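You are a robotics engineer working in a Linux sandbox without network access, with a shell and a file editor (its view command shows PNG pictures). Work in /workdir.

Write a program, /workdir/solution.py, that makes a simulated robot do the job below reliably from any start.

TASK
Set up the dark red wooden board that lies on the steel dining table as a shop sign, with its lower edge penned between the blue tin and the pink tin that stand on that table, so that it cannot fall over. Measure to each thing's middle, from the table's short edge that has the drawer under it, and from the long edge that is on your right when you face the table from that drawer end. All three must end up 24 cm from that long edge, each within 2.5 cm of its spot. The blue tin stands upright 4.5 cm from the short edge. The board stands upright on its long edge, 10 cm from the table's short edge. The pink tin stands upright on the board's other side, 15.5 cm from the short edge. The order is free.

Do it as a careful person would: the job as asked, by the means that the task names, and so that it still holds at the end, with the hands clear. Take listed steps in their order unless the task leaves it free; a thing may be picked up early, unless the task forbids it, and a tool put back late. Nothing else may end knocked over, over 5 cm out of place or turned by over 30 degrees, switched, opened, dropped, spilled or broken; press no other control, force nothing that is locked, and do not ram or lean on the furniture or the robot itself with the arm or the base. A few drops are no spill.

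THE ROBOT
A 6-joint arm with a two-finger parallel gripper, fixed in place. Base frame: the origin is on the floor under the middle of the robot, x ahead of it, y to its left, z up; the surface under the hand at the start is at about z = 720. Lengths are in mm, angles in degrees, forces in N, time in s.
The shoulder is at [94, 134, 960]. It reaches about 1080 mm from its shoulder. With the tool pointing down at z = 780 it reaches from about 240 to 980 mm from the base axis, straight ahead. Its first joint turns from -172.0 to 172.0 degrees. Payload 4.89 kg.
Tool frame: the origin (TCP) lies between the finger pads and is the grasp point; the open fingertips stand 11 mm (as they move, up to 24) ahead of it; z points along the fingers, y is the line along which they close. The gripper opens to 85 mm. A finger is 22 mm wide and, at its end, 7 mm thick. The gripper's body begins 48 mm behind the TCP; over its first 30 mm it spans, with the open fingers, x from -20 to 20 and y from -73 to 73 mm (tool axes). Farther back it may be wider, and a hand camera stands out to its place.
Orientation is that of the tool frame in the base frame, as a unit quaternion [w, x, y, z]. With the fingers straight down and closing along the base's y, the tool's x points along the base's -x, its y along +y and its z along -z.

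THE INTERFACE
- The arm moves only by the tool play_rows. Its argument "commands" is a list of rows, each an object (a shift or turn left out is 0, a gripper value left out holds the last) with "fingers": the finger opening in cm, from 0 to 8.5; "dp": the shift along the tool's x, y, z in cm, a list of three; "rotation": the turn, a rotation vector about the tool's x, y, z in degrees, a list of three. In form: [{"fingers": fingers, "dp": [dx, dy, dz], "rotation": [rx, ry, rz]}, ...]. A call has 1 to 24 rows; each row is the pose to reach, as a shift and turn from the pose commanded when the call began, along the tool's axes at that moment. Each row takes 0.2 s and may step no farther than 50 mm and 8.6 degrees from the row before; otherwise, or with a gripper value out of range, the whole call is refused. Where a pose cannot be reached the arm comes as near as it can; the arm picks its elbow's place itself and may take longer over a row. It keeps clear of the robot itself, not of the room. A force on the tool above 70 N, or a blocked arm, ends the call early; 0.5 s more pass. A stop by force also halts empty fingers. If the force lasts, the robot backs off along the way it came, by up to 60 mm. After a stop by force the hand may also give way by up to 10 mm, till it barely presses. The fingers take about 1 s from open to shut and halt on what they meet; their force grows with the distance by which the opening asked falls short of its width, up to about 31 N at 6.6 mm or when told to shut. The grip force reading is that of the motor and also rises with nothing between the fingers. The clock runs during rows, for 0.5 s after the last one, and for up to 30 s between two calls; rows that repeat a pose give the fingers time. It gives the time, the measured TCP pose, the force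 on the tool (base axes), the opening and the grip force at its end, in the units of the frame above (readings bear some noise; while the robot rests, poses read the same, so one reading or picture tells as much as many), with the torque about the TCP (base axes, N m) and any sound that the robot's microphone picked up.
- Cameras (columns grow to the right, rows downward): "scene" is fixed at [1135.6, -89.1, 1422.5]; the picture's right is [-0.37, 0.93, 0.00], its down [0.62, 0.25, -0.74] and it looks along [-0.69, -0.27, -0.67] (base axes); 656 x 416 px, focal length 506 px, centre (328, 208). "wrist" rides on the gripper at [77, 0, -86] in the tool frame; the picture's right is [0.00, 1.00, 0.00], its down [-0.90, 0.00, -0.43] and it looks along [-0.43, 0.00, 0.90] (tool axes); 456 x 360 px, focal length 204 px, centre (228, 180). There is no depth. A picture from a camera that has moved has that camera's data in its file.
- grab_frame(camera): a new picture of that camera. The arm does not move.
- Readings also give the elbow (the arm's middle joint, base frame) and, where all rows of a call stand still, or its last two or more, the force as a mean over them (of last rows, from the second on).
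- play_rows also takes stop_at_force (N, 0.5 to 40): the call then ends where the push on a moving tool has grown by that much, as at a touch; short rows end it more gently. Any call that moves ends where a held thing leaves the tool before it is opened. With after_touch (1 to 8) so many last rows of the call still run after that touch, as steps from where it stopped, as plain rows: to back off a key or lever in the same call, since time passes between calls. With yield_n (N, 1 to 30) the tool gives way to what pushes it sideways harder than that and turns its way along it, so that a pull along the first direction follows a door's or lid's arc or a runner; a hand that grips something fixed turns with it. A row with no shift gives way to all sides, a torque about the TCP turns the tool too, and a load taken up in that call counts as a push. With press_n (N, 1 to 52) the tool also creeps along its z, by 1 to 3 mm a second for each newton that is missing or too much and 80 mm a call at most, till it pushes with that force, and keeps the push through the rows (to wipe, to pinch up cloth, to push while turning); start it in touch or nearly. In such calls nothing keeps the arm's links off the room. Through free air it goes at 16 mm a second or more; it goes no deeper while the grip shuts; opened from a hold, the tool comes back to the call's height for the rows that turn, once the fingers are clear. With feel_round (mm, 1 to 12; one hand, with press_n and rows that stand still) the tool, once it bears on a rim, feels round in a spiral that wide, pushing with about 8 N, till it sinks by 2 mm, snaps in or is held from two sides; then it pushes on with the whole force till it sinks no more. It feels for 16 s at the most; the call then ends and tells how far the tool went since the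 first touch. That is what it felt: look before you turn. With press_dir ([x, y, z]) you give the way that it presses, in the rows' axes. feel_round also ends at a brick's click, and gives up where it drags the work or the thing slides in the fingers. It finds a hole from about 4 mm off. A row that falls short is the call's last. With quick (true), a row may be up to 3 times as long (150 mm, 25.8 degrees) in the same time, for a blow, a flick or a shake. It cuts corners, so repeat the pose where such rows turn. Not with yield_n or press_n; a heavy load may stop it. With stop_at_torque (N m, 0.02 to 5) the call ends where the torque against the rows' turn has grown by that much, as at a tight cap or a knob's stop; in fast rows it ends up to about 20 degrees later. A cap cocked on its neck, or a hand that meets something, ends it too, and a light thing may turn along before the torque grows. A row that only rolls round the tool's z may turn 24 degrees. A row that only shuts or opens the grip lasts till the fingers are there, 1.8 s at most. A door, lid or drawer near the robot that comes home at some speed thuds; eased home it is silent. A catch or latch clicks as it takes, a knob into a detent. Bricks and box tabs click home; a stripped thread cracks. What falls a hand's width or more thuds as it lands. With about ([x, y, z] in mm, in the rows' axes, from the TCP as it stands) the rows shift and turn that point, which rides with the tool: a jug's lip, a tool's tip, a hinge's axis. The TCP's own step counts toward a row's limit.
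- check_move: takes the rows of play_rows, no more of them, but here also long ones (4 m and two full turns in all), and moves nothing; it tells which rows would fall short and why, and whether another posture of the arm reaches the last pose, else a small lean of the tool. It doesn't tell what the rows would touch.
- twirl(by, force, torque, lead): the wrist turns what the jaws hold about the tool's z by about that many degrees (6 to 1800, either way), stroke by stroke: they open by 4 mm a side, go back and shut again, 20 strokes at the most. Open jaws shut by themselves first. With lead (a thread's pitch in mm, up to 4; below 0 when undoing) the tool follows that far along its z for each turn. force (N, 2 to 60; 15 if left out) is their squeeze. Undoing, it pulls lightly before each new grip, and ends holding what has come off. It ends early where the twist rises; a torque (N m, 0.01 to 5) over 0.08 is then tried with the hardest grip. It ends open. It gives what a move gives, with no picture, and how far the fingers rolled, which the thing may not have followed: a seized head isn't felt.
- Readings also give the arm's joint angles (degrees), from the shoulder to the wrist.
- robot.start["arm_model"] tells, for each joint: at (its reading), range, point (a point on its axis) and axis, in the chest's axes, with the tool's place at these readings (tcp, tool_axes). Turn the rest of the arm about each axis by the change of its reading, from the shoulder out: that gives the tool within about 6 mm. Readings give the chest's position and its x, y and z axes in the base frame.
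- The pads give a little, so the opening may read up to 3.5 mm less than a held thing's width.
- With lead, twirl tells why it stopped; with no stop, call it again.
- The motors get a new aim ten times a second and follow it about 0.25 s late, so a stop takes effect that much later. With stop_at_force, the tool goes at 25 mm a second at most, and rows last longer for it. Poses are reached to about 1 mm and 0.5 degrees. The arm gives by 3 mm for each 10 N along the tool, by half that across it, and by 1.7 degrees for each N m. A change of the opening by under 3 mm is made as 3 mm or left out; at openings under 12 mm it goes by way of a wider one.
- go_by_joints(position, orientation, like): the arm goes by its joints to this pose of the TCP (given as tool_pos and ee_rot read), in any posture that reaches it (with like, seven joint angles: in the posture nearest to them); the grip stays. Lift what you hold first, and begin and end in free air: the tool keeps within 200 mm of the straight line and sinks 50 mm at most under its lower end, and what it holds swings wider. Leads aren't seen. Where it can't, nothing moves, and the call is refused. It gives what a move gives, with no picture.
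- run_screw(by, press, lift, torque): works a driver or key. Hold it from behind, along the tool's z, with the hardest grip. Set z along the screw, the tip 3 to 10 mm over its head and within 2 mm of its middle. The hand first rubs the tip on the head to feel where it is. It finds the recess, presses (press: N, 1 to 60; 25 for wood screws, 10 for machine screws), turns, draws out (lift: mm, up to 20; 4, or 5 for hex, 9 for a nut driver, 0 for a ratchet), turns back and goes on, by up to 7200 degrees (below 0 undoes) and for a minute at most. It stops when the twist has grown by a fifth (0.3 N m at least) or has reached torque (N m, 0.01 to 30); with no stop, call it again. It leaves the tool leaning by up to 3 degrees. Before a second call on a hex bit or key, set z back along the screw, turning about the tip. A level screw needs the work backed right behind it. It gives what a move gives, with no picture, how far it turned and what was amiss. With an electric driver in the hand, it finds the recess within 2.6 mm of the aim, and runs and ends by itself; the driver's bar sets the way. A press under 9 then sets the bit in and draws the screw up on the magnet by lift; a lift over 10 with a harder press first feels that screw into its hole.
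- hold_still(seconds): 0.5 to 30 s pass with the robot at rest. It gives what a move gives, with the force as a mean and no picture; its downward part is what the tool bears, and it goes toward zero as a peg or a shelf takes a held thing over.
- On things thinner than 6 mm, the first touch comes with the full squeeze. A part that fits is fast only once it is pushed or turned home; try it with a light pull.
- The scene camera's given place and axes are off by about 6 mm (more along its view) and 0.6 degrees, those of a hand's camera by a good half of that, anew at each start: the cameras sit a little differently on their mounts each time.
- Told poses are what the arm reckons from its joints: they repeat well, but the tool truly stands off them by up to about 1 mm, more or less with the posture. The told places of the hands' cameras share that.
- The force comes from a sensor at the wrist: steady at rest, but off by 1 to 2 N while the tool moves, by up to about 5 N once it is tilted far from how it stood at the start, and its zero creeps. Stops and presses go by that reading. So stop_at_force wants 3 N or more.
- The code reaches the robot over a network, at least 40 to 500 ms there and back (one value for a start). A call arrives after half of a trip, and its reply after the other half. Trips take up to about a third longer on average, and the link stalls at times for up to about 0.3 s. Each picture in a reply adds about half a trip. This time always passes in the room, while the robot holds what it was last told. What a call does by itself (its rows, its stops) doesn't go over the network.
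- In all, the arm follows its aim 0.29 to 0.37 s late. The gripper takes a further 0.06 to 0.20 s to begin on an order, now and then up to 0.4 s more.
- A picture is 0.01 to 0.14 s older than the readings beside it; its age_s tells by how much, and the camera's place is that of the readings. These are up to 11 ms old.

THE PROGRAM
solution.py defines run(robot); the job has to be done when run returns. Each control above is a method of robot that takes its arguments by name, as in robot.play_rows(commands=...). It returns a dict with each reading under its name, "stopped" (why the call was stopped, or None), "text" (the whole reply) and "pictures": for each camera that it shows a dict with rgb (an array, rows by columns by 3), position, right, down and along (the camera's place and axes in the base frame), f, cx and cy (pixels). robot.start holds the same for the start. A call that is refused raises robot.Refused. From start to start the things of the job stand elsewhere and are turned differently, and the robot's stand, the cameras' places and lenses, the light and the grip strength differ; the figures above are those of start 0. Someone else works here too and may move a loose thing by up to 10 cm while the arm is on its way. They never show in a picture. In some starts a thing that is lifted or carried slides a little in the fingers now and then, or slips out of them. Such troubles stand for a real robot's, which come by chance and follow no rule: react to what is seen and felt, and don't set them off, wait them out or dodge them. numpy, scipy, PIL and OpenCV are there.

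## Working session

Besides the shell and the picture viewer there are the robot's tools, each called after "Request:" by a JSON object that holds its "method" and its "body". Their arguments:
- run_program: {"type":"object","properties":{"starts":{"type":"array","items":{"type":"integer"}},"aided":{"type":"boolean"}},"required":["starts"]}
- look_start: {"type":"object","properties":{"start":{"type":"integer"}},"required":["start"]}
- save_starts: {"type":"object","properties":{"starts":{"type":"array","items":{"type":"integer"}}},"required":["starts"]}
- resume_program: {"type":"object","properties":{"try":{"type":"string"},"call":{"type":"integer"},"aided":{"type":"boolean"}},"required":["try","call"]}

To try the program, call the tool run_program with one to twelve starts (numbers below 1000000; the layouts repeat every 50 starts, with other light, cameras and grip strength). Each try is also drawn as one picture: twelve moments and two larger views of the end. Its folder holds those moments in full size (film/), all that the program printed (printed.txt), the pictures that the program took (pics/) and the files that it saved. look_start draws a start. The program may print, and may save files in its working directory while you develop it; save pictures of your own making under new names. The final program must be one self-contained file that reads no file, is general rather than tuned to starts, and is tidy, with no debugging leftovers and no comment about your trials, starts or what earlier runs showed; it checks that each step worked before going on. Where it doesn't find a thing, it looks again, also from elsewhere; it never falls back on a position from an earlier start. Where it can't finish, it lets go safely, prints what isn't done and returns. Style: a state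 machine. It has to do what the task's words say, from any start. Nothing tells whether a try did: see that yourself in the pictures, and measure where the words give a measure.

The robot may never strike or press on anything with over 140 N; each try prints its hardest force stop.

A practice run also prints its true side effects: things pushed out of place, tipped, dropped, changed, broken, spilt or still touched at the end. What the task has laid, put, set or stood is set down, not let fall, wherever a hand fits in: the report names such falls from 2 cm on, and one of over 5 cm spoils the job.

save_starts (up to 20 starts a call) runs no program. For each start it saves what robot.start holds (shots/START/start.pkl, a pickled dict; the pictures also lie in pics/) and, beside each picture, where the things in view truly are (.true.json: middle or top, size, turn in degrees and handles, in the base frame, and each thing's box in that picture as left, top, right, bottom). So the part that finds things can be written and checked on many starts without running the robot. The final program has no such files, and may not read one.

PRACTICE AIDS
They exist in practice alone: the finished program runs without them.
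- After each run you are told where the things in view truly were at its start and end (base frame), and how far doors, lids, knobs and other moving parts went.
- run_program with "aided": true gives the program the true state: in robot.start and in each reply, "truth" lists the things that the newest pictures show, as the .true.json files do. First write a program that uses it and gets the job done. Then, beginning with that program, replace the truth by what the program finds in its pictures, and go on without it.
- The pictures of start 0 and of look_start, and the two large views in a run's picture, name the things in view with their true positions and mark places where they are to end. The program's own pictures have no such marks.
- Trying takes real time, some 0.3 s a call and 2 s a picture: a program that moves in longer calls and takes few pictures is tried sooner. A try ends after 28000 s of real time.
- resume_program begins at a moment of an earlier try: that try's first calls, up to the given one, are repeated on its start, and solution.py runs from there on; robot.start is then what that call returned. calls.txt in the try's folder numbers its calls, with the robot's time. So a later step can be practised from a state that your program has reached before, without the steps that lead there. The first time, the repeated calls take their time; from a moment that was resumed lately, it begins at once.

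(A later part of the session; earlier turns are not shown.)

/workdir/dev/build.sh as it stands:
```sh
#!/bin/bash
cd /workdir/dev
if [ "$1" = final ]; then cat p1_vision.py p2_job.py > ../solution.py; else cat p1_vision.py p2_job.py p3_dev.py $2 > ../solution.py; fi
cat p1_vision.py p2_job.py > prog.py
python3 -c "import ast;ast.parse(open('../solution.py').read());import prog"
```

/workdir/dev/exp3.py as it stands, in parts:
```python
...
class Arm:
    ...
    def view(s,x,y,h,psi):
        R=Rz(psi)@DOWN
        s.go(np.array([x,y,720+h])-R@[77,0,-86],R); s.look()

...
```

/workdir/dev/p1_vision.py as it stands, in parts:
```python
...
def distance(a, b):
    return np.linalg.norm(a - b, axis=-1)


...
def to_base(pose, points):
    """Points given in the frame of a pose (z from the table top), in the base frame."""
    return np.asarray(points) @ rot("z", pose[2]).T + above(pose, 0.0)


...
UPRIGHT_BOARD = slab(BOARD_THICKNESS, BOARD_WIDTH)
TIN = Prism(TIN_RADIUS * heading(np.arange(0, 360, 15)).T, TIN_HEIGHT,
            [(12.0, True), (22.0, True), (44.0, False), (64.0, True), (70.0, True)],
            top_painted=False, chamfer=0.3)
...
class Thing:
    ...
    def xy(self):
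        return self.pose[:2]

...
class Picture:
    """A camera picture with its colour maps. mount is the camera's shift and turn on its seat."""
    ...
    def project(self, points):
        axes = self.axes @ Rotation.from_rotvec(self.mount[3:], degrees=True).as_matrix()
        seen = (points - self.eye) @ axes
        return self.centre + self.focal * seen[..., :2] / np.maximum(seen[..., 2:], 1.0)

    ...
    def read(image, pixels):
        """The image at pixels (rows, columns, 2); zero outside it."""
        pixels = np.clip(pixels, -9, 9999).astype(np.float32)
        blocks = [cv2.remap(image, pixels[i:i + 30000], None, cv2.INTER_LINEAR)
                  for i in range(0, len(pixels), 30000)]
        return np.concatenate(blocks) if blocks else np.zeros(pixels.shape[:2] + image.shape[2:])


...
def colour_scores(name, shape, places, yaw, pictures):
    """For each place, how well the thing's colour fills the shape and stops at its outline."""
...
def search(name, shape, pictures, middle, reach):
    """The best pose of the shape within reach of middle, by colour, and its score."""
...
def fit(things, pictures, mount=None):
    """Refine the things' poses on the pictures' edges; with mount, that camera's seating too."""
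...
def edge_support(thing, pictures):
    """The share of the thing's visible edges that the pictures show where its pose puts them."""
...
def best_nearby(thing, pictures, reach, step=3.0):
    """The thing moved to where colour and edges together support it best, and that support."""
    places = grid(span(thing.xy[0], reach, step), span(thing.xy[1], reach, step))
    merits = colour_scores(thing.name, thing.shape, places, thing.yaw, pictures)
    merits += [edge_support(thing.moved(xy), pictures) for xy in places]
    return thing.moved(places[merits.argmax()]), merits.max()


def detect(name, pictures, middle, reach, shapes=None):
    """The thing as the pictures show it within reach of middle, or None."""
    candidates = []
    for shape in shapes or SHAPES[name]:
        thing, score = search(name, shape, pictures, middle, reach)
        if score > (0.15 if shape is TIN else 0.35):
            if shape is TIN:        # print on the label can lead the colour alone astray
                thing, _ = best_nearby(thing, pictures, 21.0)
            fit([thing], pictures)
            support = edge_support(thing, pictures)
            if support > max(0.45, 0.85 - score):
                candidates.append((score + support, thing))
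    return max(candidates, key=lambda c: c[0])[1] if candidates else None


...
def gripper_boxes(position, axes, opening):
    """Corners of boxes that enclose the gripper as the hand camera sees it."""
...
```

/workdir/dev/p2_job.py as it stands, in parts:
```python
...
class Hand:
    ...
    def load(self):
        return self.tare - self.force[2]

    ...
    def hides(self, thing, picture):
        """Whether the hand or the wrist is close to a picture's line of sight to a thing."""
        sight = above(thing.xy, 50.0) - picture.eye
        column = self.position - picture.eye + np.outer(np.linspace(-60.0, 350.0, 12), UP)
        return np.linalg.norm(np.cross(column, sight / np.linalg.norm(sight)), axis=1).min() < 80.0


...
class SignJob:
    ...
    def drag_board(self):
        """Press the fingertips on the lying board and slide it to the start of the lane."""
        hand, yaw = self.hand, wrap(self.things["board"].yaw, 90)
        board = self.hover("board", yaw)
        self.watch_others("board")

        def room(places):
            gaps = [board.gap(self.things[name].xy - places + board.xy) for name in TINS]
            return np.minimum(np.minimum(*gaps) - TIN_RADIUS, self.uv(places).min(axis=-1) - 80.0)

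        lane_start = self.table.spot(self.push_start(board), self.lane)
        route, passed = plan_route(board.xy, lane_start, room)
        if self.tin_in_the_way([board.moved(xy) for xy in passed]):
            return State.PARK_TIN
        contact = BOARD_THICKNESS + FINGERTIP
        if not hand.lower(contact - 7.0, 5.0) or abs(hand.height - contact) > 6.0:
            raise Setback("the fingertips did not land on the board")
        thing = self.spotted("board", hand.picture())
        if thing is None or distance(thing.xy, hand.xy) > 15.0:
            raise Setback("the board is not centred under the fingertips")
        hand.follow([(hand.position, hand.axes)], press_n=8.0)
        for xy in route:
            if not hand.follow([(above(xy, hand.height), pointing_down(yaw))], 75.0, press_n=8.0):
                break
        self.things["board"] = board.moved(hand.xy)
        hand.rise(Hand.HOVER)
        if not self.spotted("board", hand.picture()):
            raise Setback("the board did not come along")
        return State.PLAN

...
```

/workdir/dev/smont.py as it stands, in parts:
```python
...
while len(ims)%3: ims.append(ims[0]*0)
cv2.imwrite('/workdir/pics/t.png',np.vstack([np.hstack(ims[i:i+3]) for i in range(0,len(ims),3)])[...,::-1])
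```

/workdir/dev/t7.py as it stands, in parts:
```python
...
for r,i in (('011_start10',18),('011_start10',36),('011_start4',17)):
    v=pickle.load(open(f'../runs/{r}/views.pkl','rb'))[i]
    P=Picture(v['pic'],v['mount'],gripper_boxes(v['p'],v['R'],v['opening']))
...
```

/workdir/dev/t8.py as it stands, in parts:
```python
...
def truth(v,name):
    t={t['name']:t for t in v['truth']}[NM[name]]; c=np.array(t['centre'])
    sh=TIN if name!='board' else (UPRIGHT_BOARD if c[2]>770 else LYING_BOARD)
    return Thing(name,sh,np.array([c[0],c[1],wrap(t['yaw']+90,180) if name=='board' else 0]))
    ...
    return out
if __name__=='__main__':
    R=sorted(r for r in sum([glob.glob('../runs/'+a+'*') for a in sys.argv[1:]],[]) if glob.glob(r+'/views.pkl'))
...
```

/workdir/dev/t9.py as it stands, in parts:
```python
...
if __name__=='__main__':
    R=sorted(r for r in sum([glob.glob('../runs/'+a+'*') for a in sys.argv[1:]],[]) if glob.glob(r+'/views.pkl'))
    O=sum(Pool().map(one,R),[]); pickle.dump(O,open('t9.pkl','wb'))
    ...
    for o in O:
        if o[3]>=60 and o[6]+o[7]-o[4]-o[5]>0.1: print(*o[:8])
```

Request:
{"method": "run_program", "body": {"starts": [6,13,1,2,15,55,57,62,64,67,71,76], "aided": true}}

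```text
start 6: the program ran to its end; ended at 376 s after 193 calls; force stops 0; side effects: none; picture: runs/015_start6/film.png
truly, at the start (base frame, mm): sardines tin middle [694.0, -509.0, 760.0], turned -167.0 degrees; dining table end top [380.0, -470.0, 720.0], turned -90.0 degrees; altar tablet middle [697.0, -350.0, 731.0], turned -90.0 degrees; lychees tin middle [722.0, -58.0, 760.0], turned 111.0 degrees; used rice bowl middle [460.0, -130.0, 747.0], turned -90.0 degrees
truly, at the end (base frame, mm): 
truly, parts that move: table drawer slides from 0 (shut) to 255 (open) mm: 0 at the start, 0 to 0 on the way, 0 at the end
staged bo[451, -470, 731]-90/90 bl[322, -471, 760]-167/0 pi[722, -58, 760]111/0 t 160.7
PLACE_TIN: the board seems to have been moved
The board stands between the two tins.
survey@0 drag_board@23 push_board@45 raise_board@68 place_tin@97 place_tin@161 recover@177 push_board@198 park_tin@198 push_board@228 raise_board@252 place_tin@280 place_tin@320 inspect@367
table [ 280.2 -710.1   -0. ] mount [ 0.7  4.3  1.1 -0.1  0.1  0.2] lane 240.0

start 13: the program ran to its end; ended at 361 s after 177 calls; force stops 0; side effects: none; picture: runs/015_start13/film.png
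truly, at the start (base frame, mm): sardines tin middle [700.0, -550.0, 760.0], turned -90.0 degrees; dining table end top [380.0, -420.0, 720.0], turned -90.0 degrees; altar tablet middle [697.0, -300.0, 731.0], turned -90.0 degrees; lychees tin middle [746.0, -128.0, 760.0], turned -17.0 degrees; table drawer middle [441.0, -300.0, 623.0], slid to 0.0 (shut 0.0, open 255.0)
truly, at the end (base frame, mm): sardines tin middle [324.0, -419.0, 760.0], turned -81.0 degrees; dining table end top [380.0, -420.0, 720.0], turned -90.0 degrees; altar tablet middle [380.0, -417.0, 782.0], turned -90.0 degrees; lychees tin middle [435.0, -420.0, 760.0], turned 0.0 degrees; table drawer middle [441.0, -300.0, 623.0], slid to 0.0 (shut 0.0, open 255.0); used rice bowl middle [460.0, -80.0, 747.0], turned -90.0 degrees
truly, parts that move: table drawer slides from 0 (shut) to 255 (open) mm: 0 at the start, 0 to 0 on the way, 0 at the end
staged bo[390, -504, 782]-90/0 bl[700, -550, 760]-90/0 pi[746, -128, 760]-17/0 t 122.2
PLACE_TIN: the board seems to have been moved
PLACE_TIN: stopped in row 5: the held thing left the tool; the commanded pose is now the measured one
PLACE_TIN: the pink tin has slipped
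The board stands between the two tins.
survey@0 drag_board@23 push_board@47 raise_board@71 place_tin@122 recover@137 shift_board@158 place_tin@184 recover@203 place_tin@222 place_tin@270 recover@294 place_tin@313 inspect@351
table [ 279.9 -659.3   -0. ] mount [-1.  -0.1 -3.2  0.2 -0.2  0.1] lane 240.0

start 1: the program ran to its end; ended at 285 s after 175 calls; force stops 0; side effects: none; picture: runs/015_start1/film.png
truly, at the start (base frame, mm): sardines tin middle [727.0, -581.0, 760.0], turned 100.0 degrees; dining table end top [380.0, -470.0, 720.0], turned -90.0 degrees; altar tablet middle [697.0, -350.0, 731.0], turned -90.0 degrees; lychees tin middle [750.0, -79.0, 760.0], turned -168.0 degrees; used rice bowl middle [460.0, -130.0, 747.0], turned -90.0 degrees
truly, at the end (base frame, mm): sardines tin middle [324.0, -470.0, 760.0], turned 101.0 degrees; dining table end top [380.0, -470.0, 720.0], turned -90.0 degrees; altar tablet middle [379.0, -469.0, 782.0], turned -90.0 degrees; lychees tin middle [434.0, -470.0, 760.0], turned -168.0 degrees; table drawer middle [442.0, -350.0, 623.0], slid to 0.0 (shut 0.0, open 255.0); used rice bowl middle [460.0, -130.0, 747.0], turned -90.0 degrees
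truly, parts that move: table drawer slides from 0 (shut) to 255 (open) mm: 0 at the start, 0 to 0 on the way, 0 at the end
stage: the blue tin is not seen where it was
staged bo[697, -350, 731]-90/90 bl[511, -460, 760]101/0 pi[750, -79, 760]-168/0 t 72.7
The board stands between the two tins.
survey@0 recover@25 survey@73 drag_board@94 park_tin@100 drag_board@126 push_board@147 raise_board@169 place_tin@197 place_tin@235 inspect@277
table [ 277.9 -709.    -0.2] mount [ -0.8   2.2 -12.   -0.2  -0.1  -0. ] lane 240.0

start 2: the program ran to its end; ended at 391 s after 202 calls; force stops 0; side effects: none; picture: runs/015_start2/film.png
truly, at the start (base frame, mm): sardines tin middle [700.0, -467.0, 760.0], turned -91.0 degrees; dining table end top [380.0, -420.0, 720.0], turned -90.0 degrees; altar tablet middle [697.0, -300.0, 731.0], turned -90.0 degrees; lychees tin middle [755.0, -123.0, 760.0], turned 48.0 degrees
truly, at the end (base frame, mm): sardines tin middle [325.0, -420.0, 760.0], turned -60.0 degrees; dining table end top [380.0, -420.0, 720.0], turned -90.0 degrees; altar tablet middle [380.0, -420.0, 782.0], turned -90.0 degrees; lychees tin middle [435.0, -419.0, 760.0], turned 49.0 degrees; table drawer middle [442.0, -300.0, 623.0], slid to 0.0 (shut 0.0, open 255.0); used rice bowl middle [460.0, -80.0, 747.0], turned -90.0 degrees
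truly, parts that move: table drawer slides from 0 (shut) to 255 (open) mm: 0 at the start, 0 to 0 on the way, 0 at the end
stage: the blue tin is not seen where it was
staged bo[697, -300, 731]-90/90 bl[326, -420, 760]-90/0 pi[436, -420, 760]48/0 t 122.7
The board stands between the two tins.
survey@0 recover@29 survey@123 drag_board@155 park_tin@162 drag_board@193 push_board@216 park_tin@216 push_board@246 raise_board@272 place_tin@301 place_tin@341 inspect@382
table [ 279.3 -659.3   -0.1] mount [-1.7 -0.1 -4.   0.  -0.  -0.2] lane 240.0

start 15: the program ran to its end; ended at 587 s after 326 calls; force stops 0; side effects: none; picture: runs/015_start15/film.png
truly, at the start (base frame, mm): sardines tin middle [680.0, -552.0, 760.0], turned 175.0 degrees; dining table end top [380.0, -470.0, 720.0], turned -90.0 degrees; altar tablet middle [697.0, -350.0, 731.0], turned -90.0 degrees; lychees tin middle [720.0, -202.0, 760.0], turned 40.0 degrees; used rice bowl middle [460.0, -130.0, 747.0], turned -90.0 degrees
truly, at the end (base frame, mm): sardines tin middle [323.0, -471.0, 760.0], turned 177.0 degrees; dining table end top [380.0, -470.0, 720.0], turned -90.0 degrees; altar tablet middle [380.0, -468.0, 782.0], turned -90.0 degrees; lychees tin middle [435.0, -471.0, 760.0], turned 40.0 degrees; table drawer middle [442.0, -350.0, 623.0], slid to 0.0 (shut 0.0, open 255.0); used rice bowl middle [460.0, -130.0, 747.0], turned -90.0 degrees
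truly, parts that move: table drawer slides from 0 (shut) to 255 (open) mm: 0 at the start, 0 to 0 on the way, 0 at the end
stage: the blue tin is not seen where it was
staged bo[697, -350, 731]-90/90 bl[591, -382, 760]178/0 pi[720, -202, 760]40/0 t 83.6
DRAG_BOARD: the board is not centred under the fingertips
DRAG_BOARD: the board is not centred under the fingertips
DRAG_BOARD: the board is not centred under the fingertips
DRAG_BOARD: the board is not centred under the fingertips
DRAG_BOARD: the board is not centred under the fingertips
DRAG_BOARD: the board is not centred under the fingertips
DRAG_BOARD: the board is not centred under the fingertips
DRAG_BOARD: the board is not centred under the fingertips
DRAG_BOARD: the board is not centred under the fingertips
DRAG_BOARD: the board is not centred under the fingertips
The board stands between the two tins.
survey@0 recover@29 survey@84 drag_board@115 park_tin@120 drag_board@148 recover@159 drag_board@174 recover@186 drag_board@201 recover@212 drag_board@227 recover@238 drag_board@254 recover@265 drag_board@280 recover@291 drag_board@307 recover@318 drag_board@333 recover@344 drag_board@359 recover@370 drag_board@386 recover@397 drag_board@412 push_board@434 raise_board@459 place_tin@488 place_tin@533 inspect@578
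table [ 276.8 -710.2   -0.4] mount [ 1.4  1.1  3.6 -0.3  0.2  0.5] lane 240.0

start 55: the program ran to its end; ended at 259 s after 152 calls; force stops 0; side effects: none; picture: runs/015_start55/film.png
truly, at the start (base frame, mm): sardines tin middle [759.0, -609.0, 760.0], turned 100.0 degrees; dining table end top [430.0, -420.0, 720.0], turned -90.0 degrees; altar tablet middle [747.0, -300.0, 731.0], turned -90.0 degrees; lychees tin middle [777.0, 3.0, 760.0], turned -10.0 degrees; used rice bowl middle [510.0, -80.0, 747.0], turned -90.0 degrees; table drawer middle [491.0, -300.0, 623.0], slid to 0.0 (shut 0.0, open 255.0)
truly, at the end (base frame, mm): sardines tin middle [374.0, -421.0, 760.0], turned 100.0 degrees; dining table end top [430.0, -420.0, 720.0], turned -90.0 degrees; altar tablet middle [430.0, -419.0, 782.0], turned -90.0 degrees; lychees tin middle [484.0, -421.0, 760.0], turned -7.0 degrees; table drawer middle [491.0, -300.0, 623.0], slid to 0.0 (shut 0.0, open 255.0); used rice bowl middle [510.0, -80.0, 747.0], turned -90.0 degrees
truly, parts that move: table drawer slides from 0 (shut) to 255 (open) mm: 0 at the start, 0 to 0 on the way, 0 at the end
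DRAG_BOARD: the board is not centred under the fingertips
PLACE_TIN: the pink tin has slipped
The board stands between the two tins.
survey@0 drag_board@22 recover@33 drag_board@50 push_board@71 raise_board@93 place_tin@120 place_tin@168 recover@189 place_tin@207 inspect@251
table [ 330.4 -660.8    0.2] mount [-0.4  2.  -7.4  0.   0.3 -0.1] lane 240.0

start 57: the program ran to its end; ended at 259 s after 175 calls; force stops 0; side effects: none; picture: runs/015_start57/film.png
truly, at the start (base frame, mm): sardines tin middle [748.0, -604.0, 760.0], turned -78.0 degrees; dining table end top [430.0, -520.0, 720.0], turned -90.0 degrees; altar tablet middle [747.0, -400.0, 731.0], turned -90.0 degrees; lychees tin middle [771.0, -254.0, 760.0], turned -62.0 degrees; table drawer middle [492.0, -400.0, 623.0], slid to 0.0 (shut 0.0, open 255.0); used rice bowl middle [510.0, -180.0, 747.0], turned -90.0 degrees
truly, at the end (base frame, mm): sardines tin middle [375.0, -521.0, 760.0], turned -80.0 degrees; dining table end top [430.0, -520.0, 720.0], turned -90.0 degrees; altar tablet middle [431.0, -520.0, 782.0], turned -90.0 degrees; lychees tin middle [489.0, -521.0, 760.0], turned -63.0 degrees; table drawer middle [492.0, -400.0, 623.0], slid to 0.0 (shut 0.0, open 255.0); used rice bowl middle [510.0, -180.0, 747.0], turned -90.0 degrees
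truly, parts that move: table drawer slides from 0 (shut) to 255 (open) mm: 0 at the start, 0 to 0 on the way, 0 at the end
DRAG_BOARD: the board is not centred under the fingertips
PLACE_TIN: the blue tin did not come up with the hand
PLACE_TIN: stopped in row 8: the held thing left the tool; the commanded pose is now the measured one
The board stands between the two tins.
survey@0 drag_board@22 recover@33 drag_board@46 push_board@65 raise_board@85 place_tin@111 recover@125 place_tin@139 place_tin@184 recover@209 place_tin@224 inspect@252
table [ 331.4 -761.7    0.2] mount [-1.5 -0.2 -1.3  0.1  0.1  0.3] lane 240.0

start 62: the program ran to its end; ended at 184 s after 115 calls; force stops 0; side effects: none; picture: runs/015_start62/film.png
truly, at the start (base frame, mm): sardines tin middle [713.0, -643.0, 760.0], turned 78.0 degrees; dining table end top [380.0, -470.0, 720.0], turned -90.0 degrees; altar tablet middle [697.0, -350.0, 731.0], turned -90.0 degrees; lychees tin middle [761.0, -134.0, 760.0], turned -64.0 degrees; used rice bowl middle [460.0, -130.0, 747.0], turned -90.0 degrees; table drawer middle [441.0, -350.0, 623.0], slid to 0.0 (shut 0.0, open 255.0)
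truly, at the end (base frame, mm): sardines tin middle [326.0, -469.0, 760.0], turned 79.0 degrees; dining table end top [380.0, -470.0, 720.0], turned -90.0 degrees; altar tablet middle [381.0, -468.0, 782.0], turned -90.0 degrees; lychees tin middle [436.0, -469.0, 760.0], turned -64.0 degrees; table drawer middle [441.0, -350.0, 623.0], slid to 0.0 (shut 0.0, open 255.0); used rice bowl middle [460.0, -130.0, 747.0], turned -90.0 degrees
truly, parts that move: table drawer slides from 0 (shut) to 255 (open) mm: 0 at the start, 0 to 0 on the way, 0 at the end
The board stands between the two tins.
survey@0 drag_board@22 push_board@43 raise_board@64 place_tin@91 place_tin@135 inspect@177
table [ 281.2 -708.4   -0. ] mount [-1.8 -0.2 -6.6  0.4 -0.3 -0.1] lane 240.0

start 64: the program ran to its end; ended at 185 s after 113 calls; force stops 0; side effects: none; picture: runs/015_start64/film.png
truly, at the start (base frame, mm): sardines tin middle [710.0, -660.0, 760.0], turned -102.0 degrees; dining table end top [380.0, -470.0, 720.0], turned -90.0 degrees; altar tablet middle [697.0, -350.0, 731.0], turned -90.0 degrees; lychees tin middle [744.0, -182.0, 760.0], turned -179.0 degrees; table drawer middle [441.0, -350.0, 623.0], slid to 0.0 (shut 0.0, open 255.0); used rice bowl middle [460.0, -130.0, 747.0], turned -90.0 degrees
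truly, at the end (base frame, mm): sardines tin middle [325.0, -470.0, 760.0], turned -102.0 degrees; dining table end top [380.0, -470.0, 720.0], turned -90.0 degrees; altar tablet middle [380.0, -470.0, 782.0], turned -90.0 degrees; lychees tin middle [437.0, -471.0, 760.0], turned -179.0 degrees; table drawer middle [441.0, -350.0, 623.0], slid to 0.0 (shut 0.0, open 255.0); used rice bowl middle [460.0, -130.0, 747.0], turned -90.0 degrees
truly, parts that move: table drawer slides from 0 (shut) to 255 (open) mm: 0 at the start, 0 to 0 on the way, 0 at the end
The board stands between the two tins.
survey@0 drag_board@21 push_board@42 raise_board@64 place_tin@92 place_tin@137 inspect@177
table [ 279.5 -709.7   -0.1] mount [-2.7 -1.2 -4.9  0.   0.3  0.1] lane 240.0

start 67: the program ran to its end; ended at 178 s after 113 calls; force stops 0; side effects: none; picture: runs/015_start67/film.png
truly, at the start (base frame, mm): sardines tin middle [706.0, -661.0, 760.0], turned -100.0 degrees; dining table end top [380.0, -520.0, 720.0], turned -90.0 degrees; altar tablet middle [697.0, -400.0, 731.0], turned -90.0 degrees; lychees tin middle [723.0, -256.0, 760.0], turned 17.0 degrees
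truly, at the end (base frame, mm): sardines tin middle [326.0, -519.0, 760.0], turned -101.0 degrees; altar tablet middle [380.0, -520.0, 782.0], turned -91.0 degrees; lychees tin middle [437.0, -520.0, 760.0], turned 16.0 degrees; table drawer middle [441.0, -400.0, 623.0], slid to 0.0 (shut 0.0, open 255.0); used rice bowl middle [460.0, -180.0, 747.0], turned -90.0 degrees
truly, parts that move: table drawer slides from 0 (shut) to 255 (open) mm: 0 at the start, 0 to 0 on the way, 0 at the end
The board stands between the two tins.
survey@0 drag_board@23 push_board@43 raise_board@64 place_tin@90 place_tin@134 inspect@171
table [ 277.9 -759.7   -0.2] mount [-3.5  6.3 -5.5  0.4 -0.2  0.2] lane 240.0

start 71: the program ran to its end; ended at 238 s after 129 calls; force stops 0; side effects: none; picture: runs/015_start71/film.png
truly, at the start (base frame, mm): sardines tin middle [762.0, -601.0, 760.0], turned 173.0 degrees; dining table end top [430.0, -420.0, 720.0], turned -90.0 degrees; altar tablet middle [747.0, -300.0, 731.0], turned -90.0 degrees; lychees tin middle [780.0, -23.0, 760.0], turned -139.0 degrees; table drawer middle [491.0, -300.0, 623.0], slid to 0.0 (shut 0.0, open 255.0); used rice bowl middle [510.0, -80.0, 747.0], turned -90.0 degrees
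truly, at the end (base frame, mm): sardines tin middle [373.0, -421.0, 760.0], turned 173.0 degrees; dining table end top [430.0, -420.0, 720.0], turned -90.0 degrees; altar tablet middle [430.0, -418.0, 782.0], turned -90.0 degrees; lychees tin middle [486.0, -419.0, 760.0], turned -138.0 degrees; table drawer middle [491.0, -300.0, 623.0], slid to 0.0 (shut 0.0, open 255.0); used rice bowl middle [510.0, -80.0, 747.0], turned -90.0 degrees
truly, parts that move: table drawer slides from 0 (shut) to 255 (open) mm: 0 at the start, 0 to 0 on the way, 0 at the end
DRAG_BOARD: the fingertips did not land on the board
The board stands between the two tins.
survey@0 drag_board@24 recover@37 drag_board@53 push_board@76 raise_board@100 place_tin@129 place_tin@181 inspect@229
table [ 329.8 -660.4    0.1] mount [-5.4  0.4 -2.7  0.3  0.  -0.2] lane 240.0

start 76: the program ran to its end; ended at 215 s after 127 calls; force stops 0; side effects: none; picture: runs/015_start76/film.png
truly, at the start (base frame, mm): sardines tin middle [780.0, -580.0, 760.0], turned 79.0 degrees; dining table end top [430.0, -420.0, 720.0], turned -90.0 degrees; altar tablet middle [747.0, -300.0, 731.0], turned -90.0 degrees; lychees tin middle [827.0, -91.0, 760.0], turned 150.0 degrees; table drawer middle [492.0, -300.0, 623.0], slid to 0.0 (shut 0.0, open 255.0)
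truly, at the end (base frame, mm): sardines tin middle [374.0, -421.0, 760.0], turned 80.0 degrees; dining table end top [430.0, -420.0, 720.0], turned -90.0 degrees; altar tablet middle [430.0, -419.0, 782.0], turned -90.0 degrees; lychees tin middle [487.0, -421.0, 760.0], turned 152.0 degrees; table drawer middle [492.0, -300.0, 623.0], slid to 0.0 (shut 0.0, open 255.0); used rice bowl middle [510.0, -80.0, 747.0], turned -90.0 degrees
truly, parts that move: table drawer slides from 0 (shut) to 255 (open) mm: 0 at the start, 0 to 0 on the way, 0 at the end
PLACE_TIN: the pink tin is not seen where it was
The board stands between the two tins.
survey@0 drag_board@23 push_board@44 raise_board@66 place_tin@94 place_tin@142 recover@147 place_tin@164 inspect@206
table [ 328.7 -660.2   -0.1] mount [-3.2  0.5  5.2  0.1  0.2  0.7] lane 240.0
```

```bash
cd /workdir/runs; tail -4 015_start6/trace.txt | cut -c1-200; for s in 15 55 57; do echo "== $s"; grep -n "SETBACK the board is not centred" -B6 015_start$s/trace.txt | cut -c1-200 | head -24; done; echo; grep -n "SETBACK the blue tin did not" -B6 015_start57/trace.txt | cut -c1-200; grep -n "SETBACK stopped" -B3 -A8 015_start57/trace.txt | cut -c1-220
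```

```text
190 inspect t372.4 [436.8, -374.8, 943.0] F[-0.9, -0.1, -0.5] o85.2/0.0 bo[380, -470, 783]-90/180 bl[350, -620, 760]-167/0 pi[721, -57, 760]111/0 
   detect pink tin view60  err [-284.2 -412.2    0. ]
192 inspect t375.6 [349.7, -440.4, 944.1] F[-0.3, -0.2, -0.4] o85.2/0.1 bo[380, -470, 783]-90/180 bl[350, -620, 760]-167/0 pi[721, -57, 760]111/0 
   detect board view61 U err [ 0.9 -0.1 -0.1]
== 15
72-   detect board view29  err [-1.7 -2.7 -0.4]
73-91 drag_board t153.6 [694.4, -353.2, 835.5] F[0.4, -0.6, 0.2] o85.2/0.1 bo[697, -350, 731]-90/90 bl[550, -322, 760]178/0 pi[720, -202, 760]40/0 
74-   detect pink tin view30  err [-6.6 -5.6  0. ]
75-   detect blue tin view30  err [-5.9 -2.8  0. ]
76-93 drag_board t159.1 [695.1, -352.0, 753.1] F[0.0, -0.4, 1.0] o85.2/0.2 bo[698, -350, 731]-90/90 bl[550, -322, 760]178/0 pi[720, -202, 760]40/0 stopped in row 20: the force on the tool changed by a
77-   detect board view31  err [-2.5 18.2 -1. ]
78:   SETBACK the board is not centred under the fingertips
--
89-   detect board view35  err [-2.3 -2.8 -0.5]
90-106 drag_board t180.1 [695.9, -352.8, 834.9] F[-0.2, 0.1, 0.2] o85.2/0.0 bo[698, -350, 731]-90/90 bl[550, -322, 760]178/0 pi[720, -202, 760]40/0 
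91-   detect pink tin view36  err [-6.4 -5.3  0. ]
92-   detect blue tin view36  err [-6.  -2.8  0. ]
93-108 drag_board t185.6 [695.4, -352.4, 753.3] F[-0.4, -0.2, 0.7] o85.2/0.1 bo[698, -350, 731]-90/90 bl[550, -322, 760]178/0 pi[720, -202, 760]40/0 stopped in row 20: the force on the tool changed by
94-   detect board view37  err [-2.6 18.2 -0.8]
95:   SETBACK the board is not centred under the fingertips
--
106-   detect board view41  err [-2.2 -2.6 -0.5]
107-121 drag_board t206.4 [695.5, -352.5, 835.1] F[-0.3, -0.3, 0.3] o85.2/0.0 bo[698, -350, 731]-90/90 bl[550, -322, 760]178/0 pi[720, -202, 760]40/0 
108-   detect pink tin view42  err [-6.5 -5.5  0. ]
109-   detect blue tin view42  err [-5.9 -2.8  0. ]
110-123 drag_board t211.8 [695.9, -352.6, 753.2] F[-0.3, 0.3, 0.9] o85.2/0.1 bo[698, -350, 731]-90/90 bl[550, -322, 760]178/0 pi[720, -202, 760]40/0 stopped in row 20: the force on the tool changed by
111-   detect board view43  err [-2.5 18.3 -0.8]
112:   SETBACK the board is not centred under the fingertips
--
== 55
10-12 drag_board t26.6 [748.7, -301.4, 836.3] F[-0.3, -0.4, 0.4] o85.3/0.0 bo[747, -300, 731]-90/90 bl[759, -609, 760]100/0 pi[777, 3, 760]-10/0 
11-   detect board view5  err [-0.4 -1.7 -0.1]
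12-14 drag_board t28.4 [746.0, -301.8, 834.2] F[0.0, -0.5, 0.4] o85.3/0.1 bo[747, -300, 731]-90/90 bl[759, -609, 760]100/0 pi[777, 3, 760]-10/0 
13-   detect pink tin view6  err [15.4 18.1  0. ]
14-16 drag_board t33.4 [746.3, -301.8, 752.1] F[0.1, 0.1, 0.8] o85.3/0.1 bo[815, -356, 731]-89/90 bl[759, -609, 760]100/0 pi[777, 3, 760]-10/0 stopped in row 20: the force on the tool changed by as mu
15-   detect board view7  err None
16:   SETBACK the board is not centred under the fingertips
== 57
11-   detect board view5  err [ 1.9 -1.2 -0.1]
12-14 drag_board t27.6 [748.8, -401.1, 834.5] F[-0.2, 0.0, -0.1] o85.2/0.1 bo[747, -400, 731]-90/90 bl[748, -604, 760]-78/0 pi[771, -254, 760]-62/0 
13-   detect blue tin view6  err [-9.1 -2.9  0. ]
14-   detect pink tin view6  err [-8.   1.2  0. ]
15-16 drag_board t32.7 [749.3, -400.7, 752.7] F[-1.0, -0.4, 1.8] o85.2/0.4 bo[749, -470, 731]-90/90 bl[748, -604, 760]-78/0 pi[771, -254, 760]-62/0 stopped in row 19: the force on the tool changed by 
16-   detect board view7  err [ 1.7 -0.3  0.3]
17:   SETBACK the board is not centred under the fingertips

61-72 place_tin t116.2 [750.8, -606.4, 833.7] F[0.0, -0.3, 0.2] o85.2/0.1 bo[431, -520, 782]-90/0 bl[748, -604, 760]-78/0 pi[771, -254, 760]-62/0 
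62-   detect blue tin view20  err [ 2.1 -0.3  0. ]
63-74 place_tin t117.8 [750.4, -604.5, 835.4] F[-0.5, 0.1, -0.1] o85.2/0.0 bo[431, -520, 782]-90/0 bl[748, -604, 760]-78/0 pi[771, -254, 760]-62/0 
64-75 place_tin t121.2 [750.1, -604.6, 775.1] F[0.0, -0.2, 0.1] o85.2/0.0 bo[431, -520, 782]-90/0 bl[748, -604, 760]-78/0 pi[771, -254, 760]-62/0 
65-77 place_tin t123.1 [750.0, -604.4, 775.3] F[-0.1, -0.4, 0.1] o73.5/23.0 bo[431, -520, 782]-90/0 bl[748, -604, 760]-78/0 pi[771, -254, 760]-62/0 
66-78 place_tin t125.0 [750.0, -603.6, 806.1] F[0.2, 1.7, 2.8] o72.8/6.4 bo[431, -520, 782]-90/0 bl[748, -604, 760]-80/0 pi[771, -254, 760]-62/0 
67:   SETBACK the blue tin did not come up with the hand
121-   detect blue tin view40  err None
122-139 place_tin t206.1 [546.5, -520.2, 804.3] F[0.0, 0.6, -4.6] o73.2/22.9 bo[431, -520, 782]-90/0 bl[375, -521, 760]-80/0 pi[549, -520, 785]-63/0 
123-142 place_tin t208.6 [486.1, -520.8, 804.8] F[0.5, 0.2, -0.1] o36.9/1.2 bo[431, -520, 782]-90/0 bl[375, -521, 760]-80/0 pi[530, -521, 760]-63/0 stopped in row 8: the held thing left the tool; the commande
124:   SETBACK stopped in row 8: the held thing left the tool; the commanded pose is now the measured one
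125-143 recover t210.7 [485.9, -520.8, 804.7] F[-0.3, 0.3, -0.2] o67.3/0.2 bo[431, -520, 782]-90/0 bl[375, -521, 760]-80/0 pi[534, -520, 760]-64/0 
126-144 recover t212.7 [485.9, -520.7, 895.3] F[-0.1, 0.9, -1.2] o67.3/0.0 bo[431, -520, 782]-90/0 bl[375, -521, 760]-80/0 pi[534, -520, 760]-64/0 
127-145 recover t214.4 [485.9, -520.7, 895.3] F[-0.1, 1.0, -1.3] o85.2/0.1 bo[431, -520, 782]-90/0 bl[375, -521, 760]-80/0 pi[534, -520, 760]-64/0 
128-146 recover t219.1 [401.8, -490.9, 943.5] F[0.1, 0.0, -0.7] o85.2/0.0 bo[431, -520, 782]-90/0 bl[375, -521, 760]-80/0 pi[534, -520, 760]-64/0 
129-   detect board view43 U err [ 0.6 -1.1  0.3]
130-148 recover t221.9 [374.2, -429.6, 944.0] F[-0.5, 0.4, 0.2] o85.2/0.1 bo[431, -520, 782]-90/0 bl[375, -521, 760]-80/0 pi[534, -520, 760]-64/0 
131-   detect blue tin view44  err [-0.6 -1.4  0. ]
132-150 recover t223.9 [486.4, -427.1, 944.1] F[-0.7, 0.4, -0.8] o85.2/0.1 bo[431, -520, 782]-90/0 bl[375, -521, 760]-80/0 pi[534, -520, 760]-64/0 
```

View /workdir/runs/015_start6/film.png

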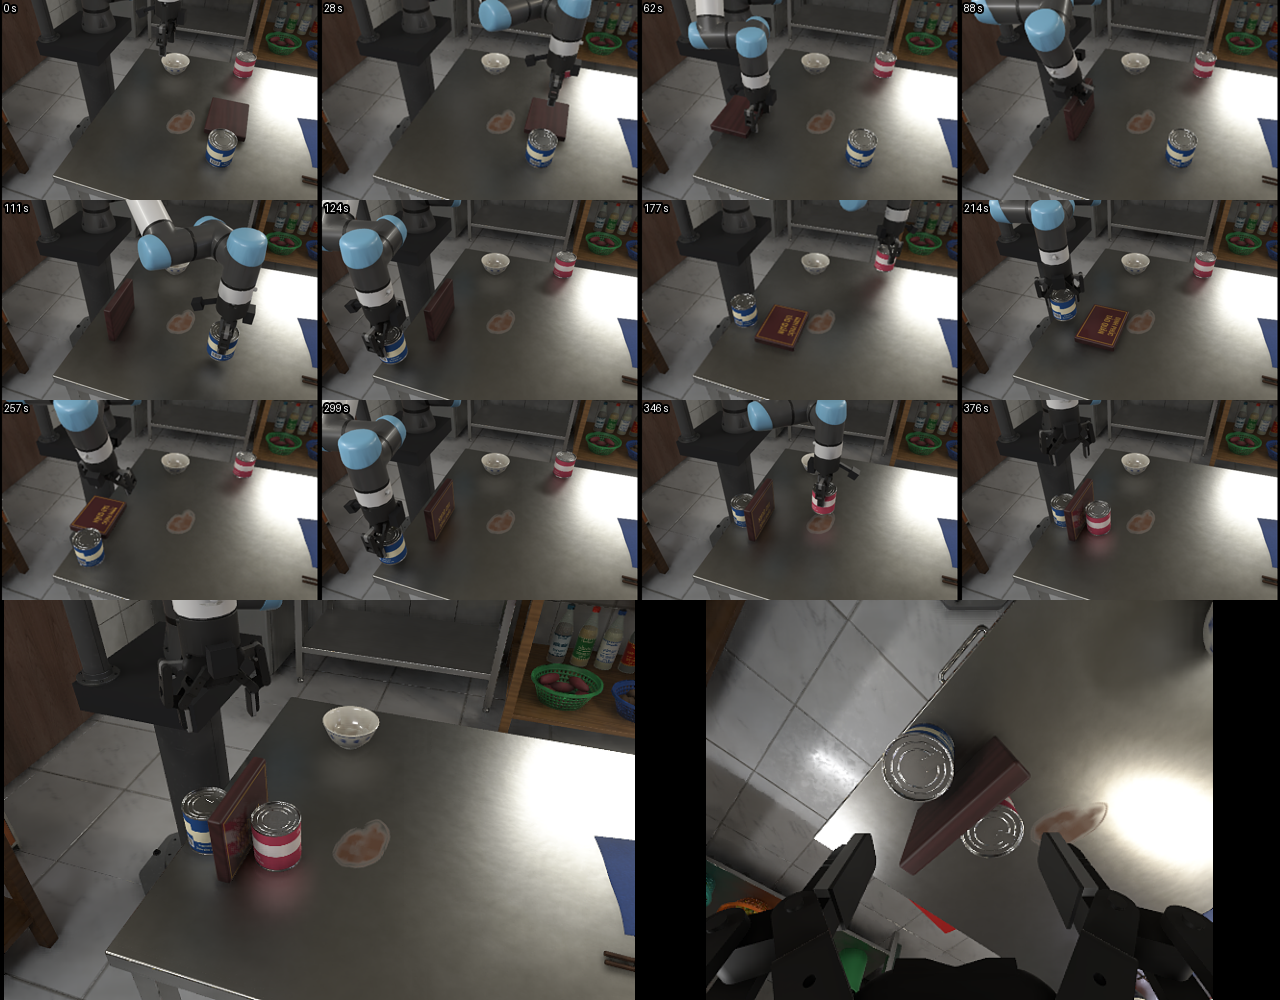

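```bash
cd /workdir/dev && cat > t10.py <<'E'
import sys
from t8 import *
ims=[]
for a in sys.argv[1:]:
    r,i=a.split(':'); v=pickle.load(open(f'../runs/{r}/views.pkl','rb'))[int(i)]
    P=Picture(v['pic'],v['mount'],gripper_boxes(v['p'],v['R'],v['opening'])); k=truth(v,'board')
    th0,sc=search('board',k.shape,[P],k.xy,130.); print(a,'search',th0.pose-k.pose,sc,'true score',colour_scores('board',k.shape,k.xy[None],k.yaw,[P]),edge_support(k,[P]))
    th=detect('board',[P],k.xy,130.,[k.shape]); print(th and (th.pose-k.pose,edge_support(th,[P])))
    im=cv2.resize(v['pic']['rgb'],None,fx=2,fy=2)
    for t,c in ((k,(0,255,0)),(th or th0,(255,0,0))):
        for p in P.project(to_base(t.pose,t.shape.edge_points)): cv2.circle(im,tuple((p*2).astype(int)),1,c,-1)
    m=cv2.resize(np.dstack([P.colours['board']*255,P.colours['board']*255,(1-P.clear)*255]).astype(np.uint8),None,fx=2,fy=2)
    ims.append(np.hstack([im,m]))
cv2.imwrite('/workdir/pics/t.png',np.vstack(ims)[...,::-1])
E
python3 t10.py 015_start15:31
```

```text
015_start15:31 search [ 2.  8. -2.] 0.9222104147522147 true score [0.83330163] 0.2564102564102564
(array([-2.44516286, 18.7616674 , -1.00550198]), np.float64(0.5135135135135135))
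```

View /workdir/pics/t.png

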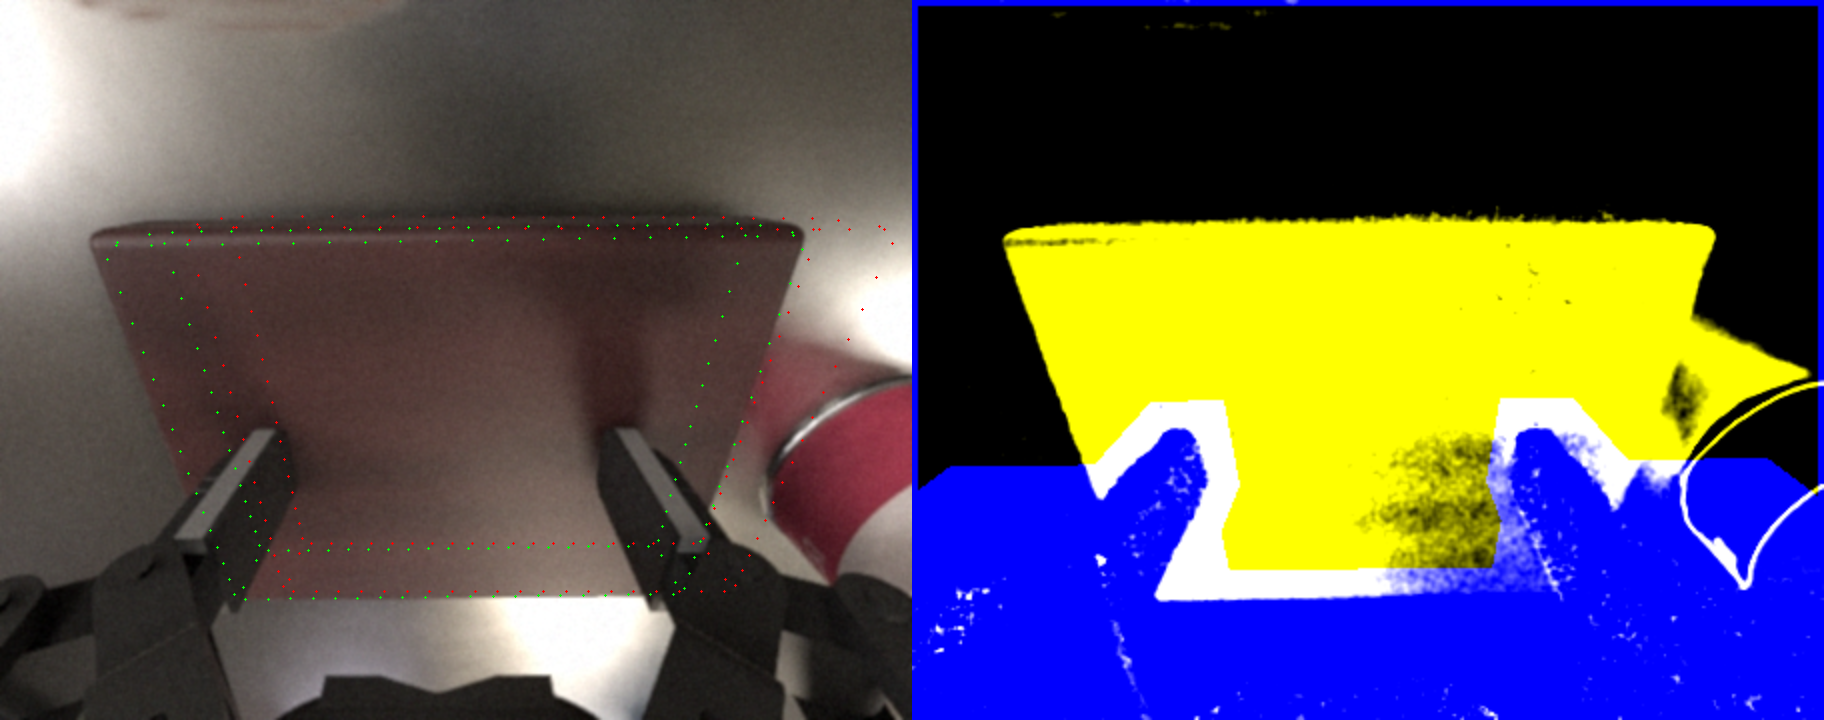

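```bash
cd /workdir/dev && cat > t11.py <<'E'
"""Board detection on every saved wrist view that was aimed at the board: with and without best_nearby."""
import sys,re
from t8 import *
def det(P,k,reach):
    th,sc=search('board',k.shape,[P],k.xy+[5,-4],130.)
    if th is None or sc<=0.35: return 99,0
    if reach: th,_=best_nearby(th,[P],reach)
    fit([th],[P]); sup=edge_support(th,[P])
    return (round(float(distance(th.xy,k.xy)),1) if sup>max(0.45,0.85-sc) else 99),round(sup,2)
def one(r):
    out=[]; L=pickle.load(open(r+'/views.pkl','rb'))
    for i in sorted({int(m) for m in re.findall(r'detect board view(\d+)',open(r+'/trace.txt').read())}):
        v=L[i]
        if v['cam']!='wrist' or v['state']=='survey': continue
        k=truth(v,'board')
        if distance(k.xy,v['p'][:2])>130: continue
        P=Picture(v['pic'],v['mount'],gripper_boxes(v['p'],v['R'],v['opening']))
        out.append((r[8:],i,v['state'],'U' if k.shape is UPRIGHT_BOARD else 'L',int(v['p'][2]-720),*det(P,k,0),*det(P,k,12.)))
    return out
if __name__=='__main__':
    R=sorted(r for r in sum([glob.glob('../runs/'+a+'*') for a in sys.argv[1:]],[]) if glob.glob(r+'/views.pkl') and '014_start6' != r[8:])
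    O=sum(Pool().map(one,R),[])
    for sh in 'LU':
        for lo,hi in ((0,60),(60,130),(130,999)):
            A=np.array([o[5:] for o in O if o[3]==sh and lo<=o[4]<hi],float)
            if len(A): print(sh,lo,len(A),'old',np.percentile(A[:,0],[50,90,99,100]).round(1),(A[:,0]>6).sum(),'new',np.percentile(A[:,2],[50,90,99,100]).round(1),(A[:,2]>6).sum())
    for o in O:
        if max(o[5],o[7])>6: print(*o)
E
time python3 t11.py 009 010 011 013 014 015
```

```text
L 0 189 old [ 2.   4.3 28.4 99. ] 11 new [ 1.9  3.9  5.7 99. ] 1
L 60 203 old [ 1.2  2.9  5.1 99. ] 2 new [ 1.2  2.9  5.1 99. ] 2
L 130 87 old [1.2 3.3 3.8 3.9] 0 new [1.2 3.2 3.8 3.9] 0
U 130 304 old [ 0.9  1.8  2.5 99. ] 1 new [ 0.9  1.8  2.5 99. ] 1
010_start14 5 drag_board L 70 99 0.25 99 0.33
011_start10 5 drag_board L 68 99 0.23 99 0.18
014_start13 12 drag_board L 32 99 0.31 1.6 0.7
014_start13 57 recover U 224 99 0.23 99 0.23
015_start15 31 drag_board L 33 18.7 0.51 4.3 0.75
015_start15 37 drag_board L 33 18.5 0.54 4.3 0.78
015_start15 43 drag_board L 33 18.6 0.54 4.5 0.78
015_start15 49 drag_board L 33 18.4 0.57 4.5 0.78
015_start15 55 drag_board L 33 18.8 0.57 4.4 0.85
015_start15 61 drag_board L 33 18.8 0.57 4.1 0.85
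015_start15 79 drag_board L 33 18.0 0.57 4.6 0.75
015_start15 85 drag_board L 33 18.2 0.54 4.3 0.88
015_start55 7 drag_board L 32 99 0.29 99 0.16
015_start57 13 drag_board L 32 6.2 0.65 2.5 0.68
real	1m50.783s
user	3m24.786s
sys	0m1.682s
```

```bash
cd /workdir/dev && python3 - <<'E'
def sub(path,a,b):
    s=open(path).read(); assert s.count(a)==1,(path,a,s.count(a)); open(path,'w').write(s.replace(a,b))
V,J='p1_vision.py','p2_job.py'
sub(V,'''            if shape is TIN:        # print on the label can lead the colour alone astray
                thing, _ = best_nearby(thing, pictures, 21.0)
''','''            thing, _ = best_nearby(thing, pictures, 21.0)   # print and reflections mislead colour
''')
sub(J,'distance(thing.xy, hand.xy) > 15.0','distance(thing.xy, hand.xy) > 20.0')
E
./build.sh dev; sed -i 's/\*det(P,k,0),\*det(P,k,12.)/*det(P,k,12.),*det(P,k,21.)/' t11.py; sed -i "s/if glob.glob(r+'\/views.pkl'))/if glob.glob(r+'\/views.pkl') and r[8:] not in ('015_start6','014_start6'))/; s/o\[3\]>=60/o[3]>=80/" t9.py; time python3 t11.py 009 010 011 013 014 015; time python3 t9.py 014 015
```

```text
L 0 189 old [ 1.9  3.9  5.7 99. ] 1 new [ 1.9  3.9  5.7 99. ] 1
L 60 203 old [ 1.2  2.9  5.1 99. ] 2 new [ 1.2  2.9  5.1 99. ] 2
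L 130 87 old [1.2 3.2 3.8 3.9] 0 new [1.2 3.2 3.8 3.9] 0
U 130 304 old [ 0.9  1.8  2.5 99. ] 1 new [ 0.9  1.8  2.5 99. ] 1
010_start14 5 drag_board L 70 99 0.33 99 0.33
011_start10 5 drag_board L 68 99 0.18 99 0.28
014_start13 57 recover U 224 99 0.23 99 0.23
015_start55 7 drag_board L 32 99 0.16 99 0.16
board 0 45 false gain [0.   0.33 0.49] true gain [0.   0.   0.39 0.75]
board 60 26 false gain [0.   0.08 0.65] true gain [0.18 0.44 0.59 1.08]
board 100 30 false gain [0.   0.   0.11] true gain [0.06 0.39 0.56 0.91]
board 140 125 false gain [0.   0.   0.23] true gain [0.3  0.59 0.82 1.2 ]
blue tin 0 31 false gain [0. 0. 0.] true gain [0. 0. 0. 0.]
blue tin 60 23 false gain [0.   0.   0.28] true gain [0.   0.   0.   0.97]
blue tin 100 17 false gain [0. 0. 0.] true gain [0.   0.   0.   1.24]
blue tin 140 66 false gain [0. 0. 0.] true gain [0.   0.   0.75 1.26]
pink tin 0 4 false gain [0. 0. 0.] true gain [0.2  0.51 0.88 1.28]
pink tin 60 15 false gain [0. 0. 0.] true gain [0.72 0.78 0.99 1.33]
pink tin 100 4 false gain [0. 0. 0.] true gain [0.87 0.91 1.06 1.32]
pink tin 140 146 false gain [0. 0. 0.] true gain [0.6  0.92 1.2  1.48]
014_start22 16 board 174 0.55 0.59 0.72 0.59
014_start61 26 board 115 0.16 0.95 0.47 0.75
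015_start64 16 board 355 0.14 0.66 0.38 0.53
015_start64 28 board 270 0.18 0.56 0.52 0.45
015_start67 16 board 83 0.01 0.41 0.6 0.47
015_start71 24 board 159 0.12 0.56 0.37 0.48
015_start71 26 board 89 0.09 0.53 0.3 0.58
real	2m36.530s
user	4m52.924s
sys	0m1.275s

real	2m20.848s
user	4m19.983s
sys	0m1.019s
```

```bash
cd /workdir/dev && python3 - <<'E'
def sub(path,a,b):
    s=open(path).read(); assert s.count(a)==1,(path,a,s.count(a)); open(path,'w').write(s.replace(a,b))
sub('p2_job.py','''        return np.linalg.norm(np.cross(column, sight / np.linalg.norm(sight)), axis=1).min() < 80.0
''','''        clearance = np.linalg.norm(np.cross(column, sight), axis=1).min() / np.linalg.norm(sight)
        return clearance < 100.0
''')
E
./build.sh dev
cat > rep.py <<'E'
"""Summarise aided runs from their traces: end errors, detection misses."""
import sys,glob,re,pickle,numpy as np
for r in sorted(sum([glob.glob('../runs/'+a+'*') for a in sys.argv[1:]],[])):
    L=open(r+'/trace.txt').read().split('\n'); V=pickle.load(open(r+'/views.pkl','rb'))
    bad=[]
    for l in L:
        m=re.match(r'\s+detect (.*) view(\d+) U? ?err (.*)',l)
        if m and V[int(m[2])]['cam']=='wrist':
            e=None if m[3]=='None' else np.array(m[3].strip('[]').split(),float)
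            if e is None or np.hypot(*e[:2])>6: bad.append(f"{m[1][:2]}@{m[2]}:{V[int(m[2])]['state'][:5]}:{None if e is None else round(np.hypot(*e[:2]))}")
    F=max(np.linalg.norm(eval(re.search(r' F(\[.*?\])',l)[1])) for l in L if ' F[' in l)
    print(r[8:],'maxF',round(F),*bad)
E
```

```text
(no output)
```

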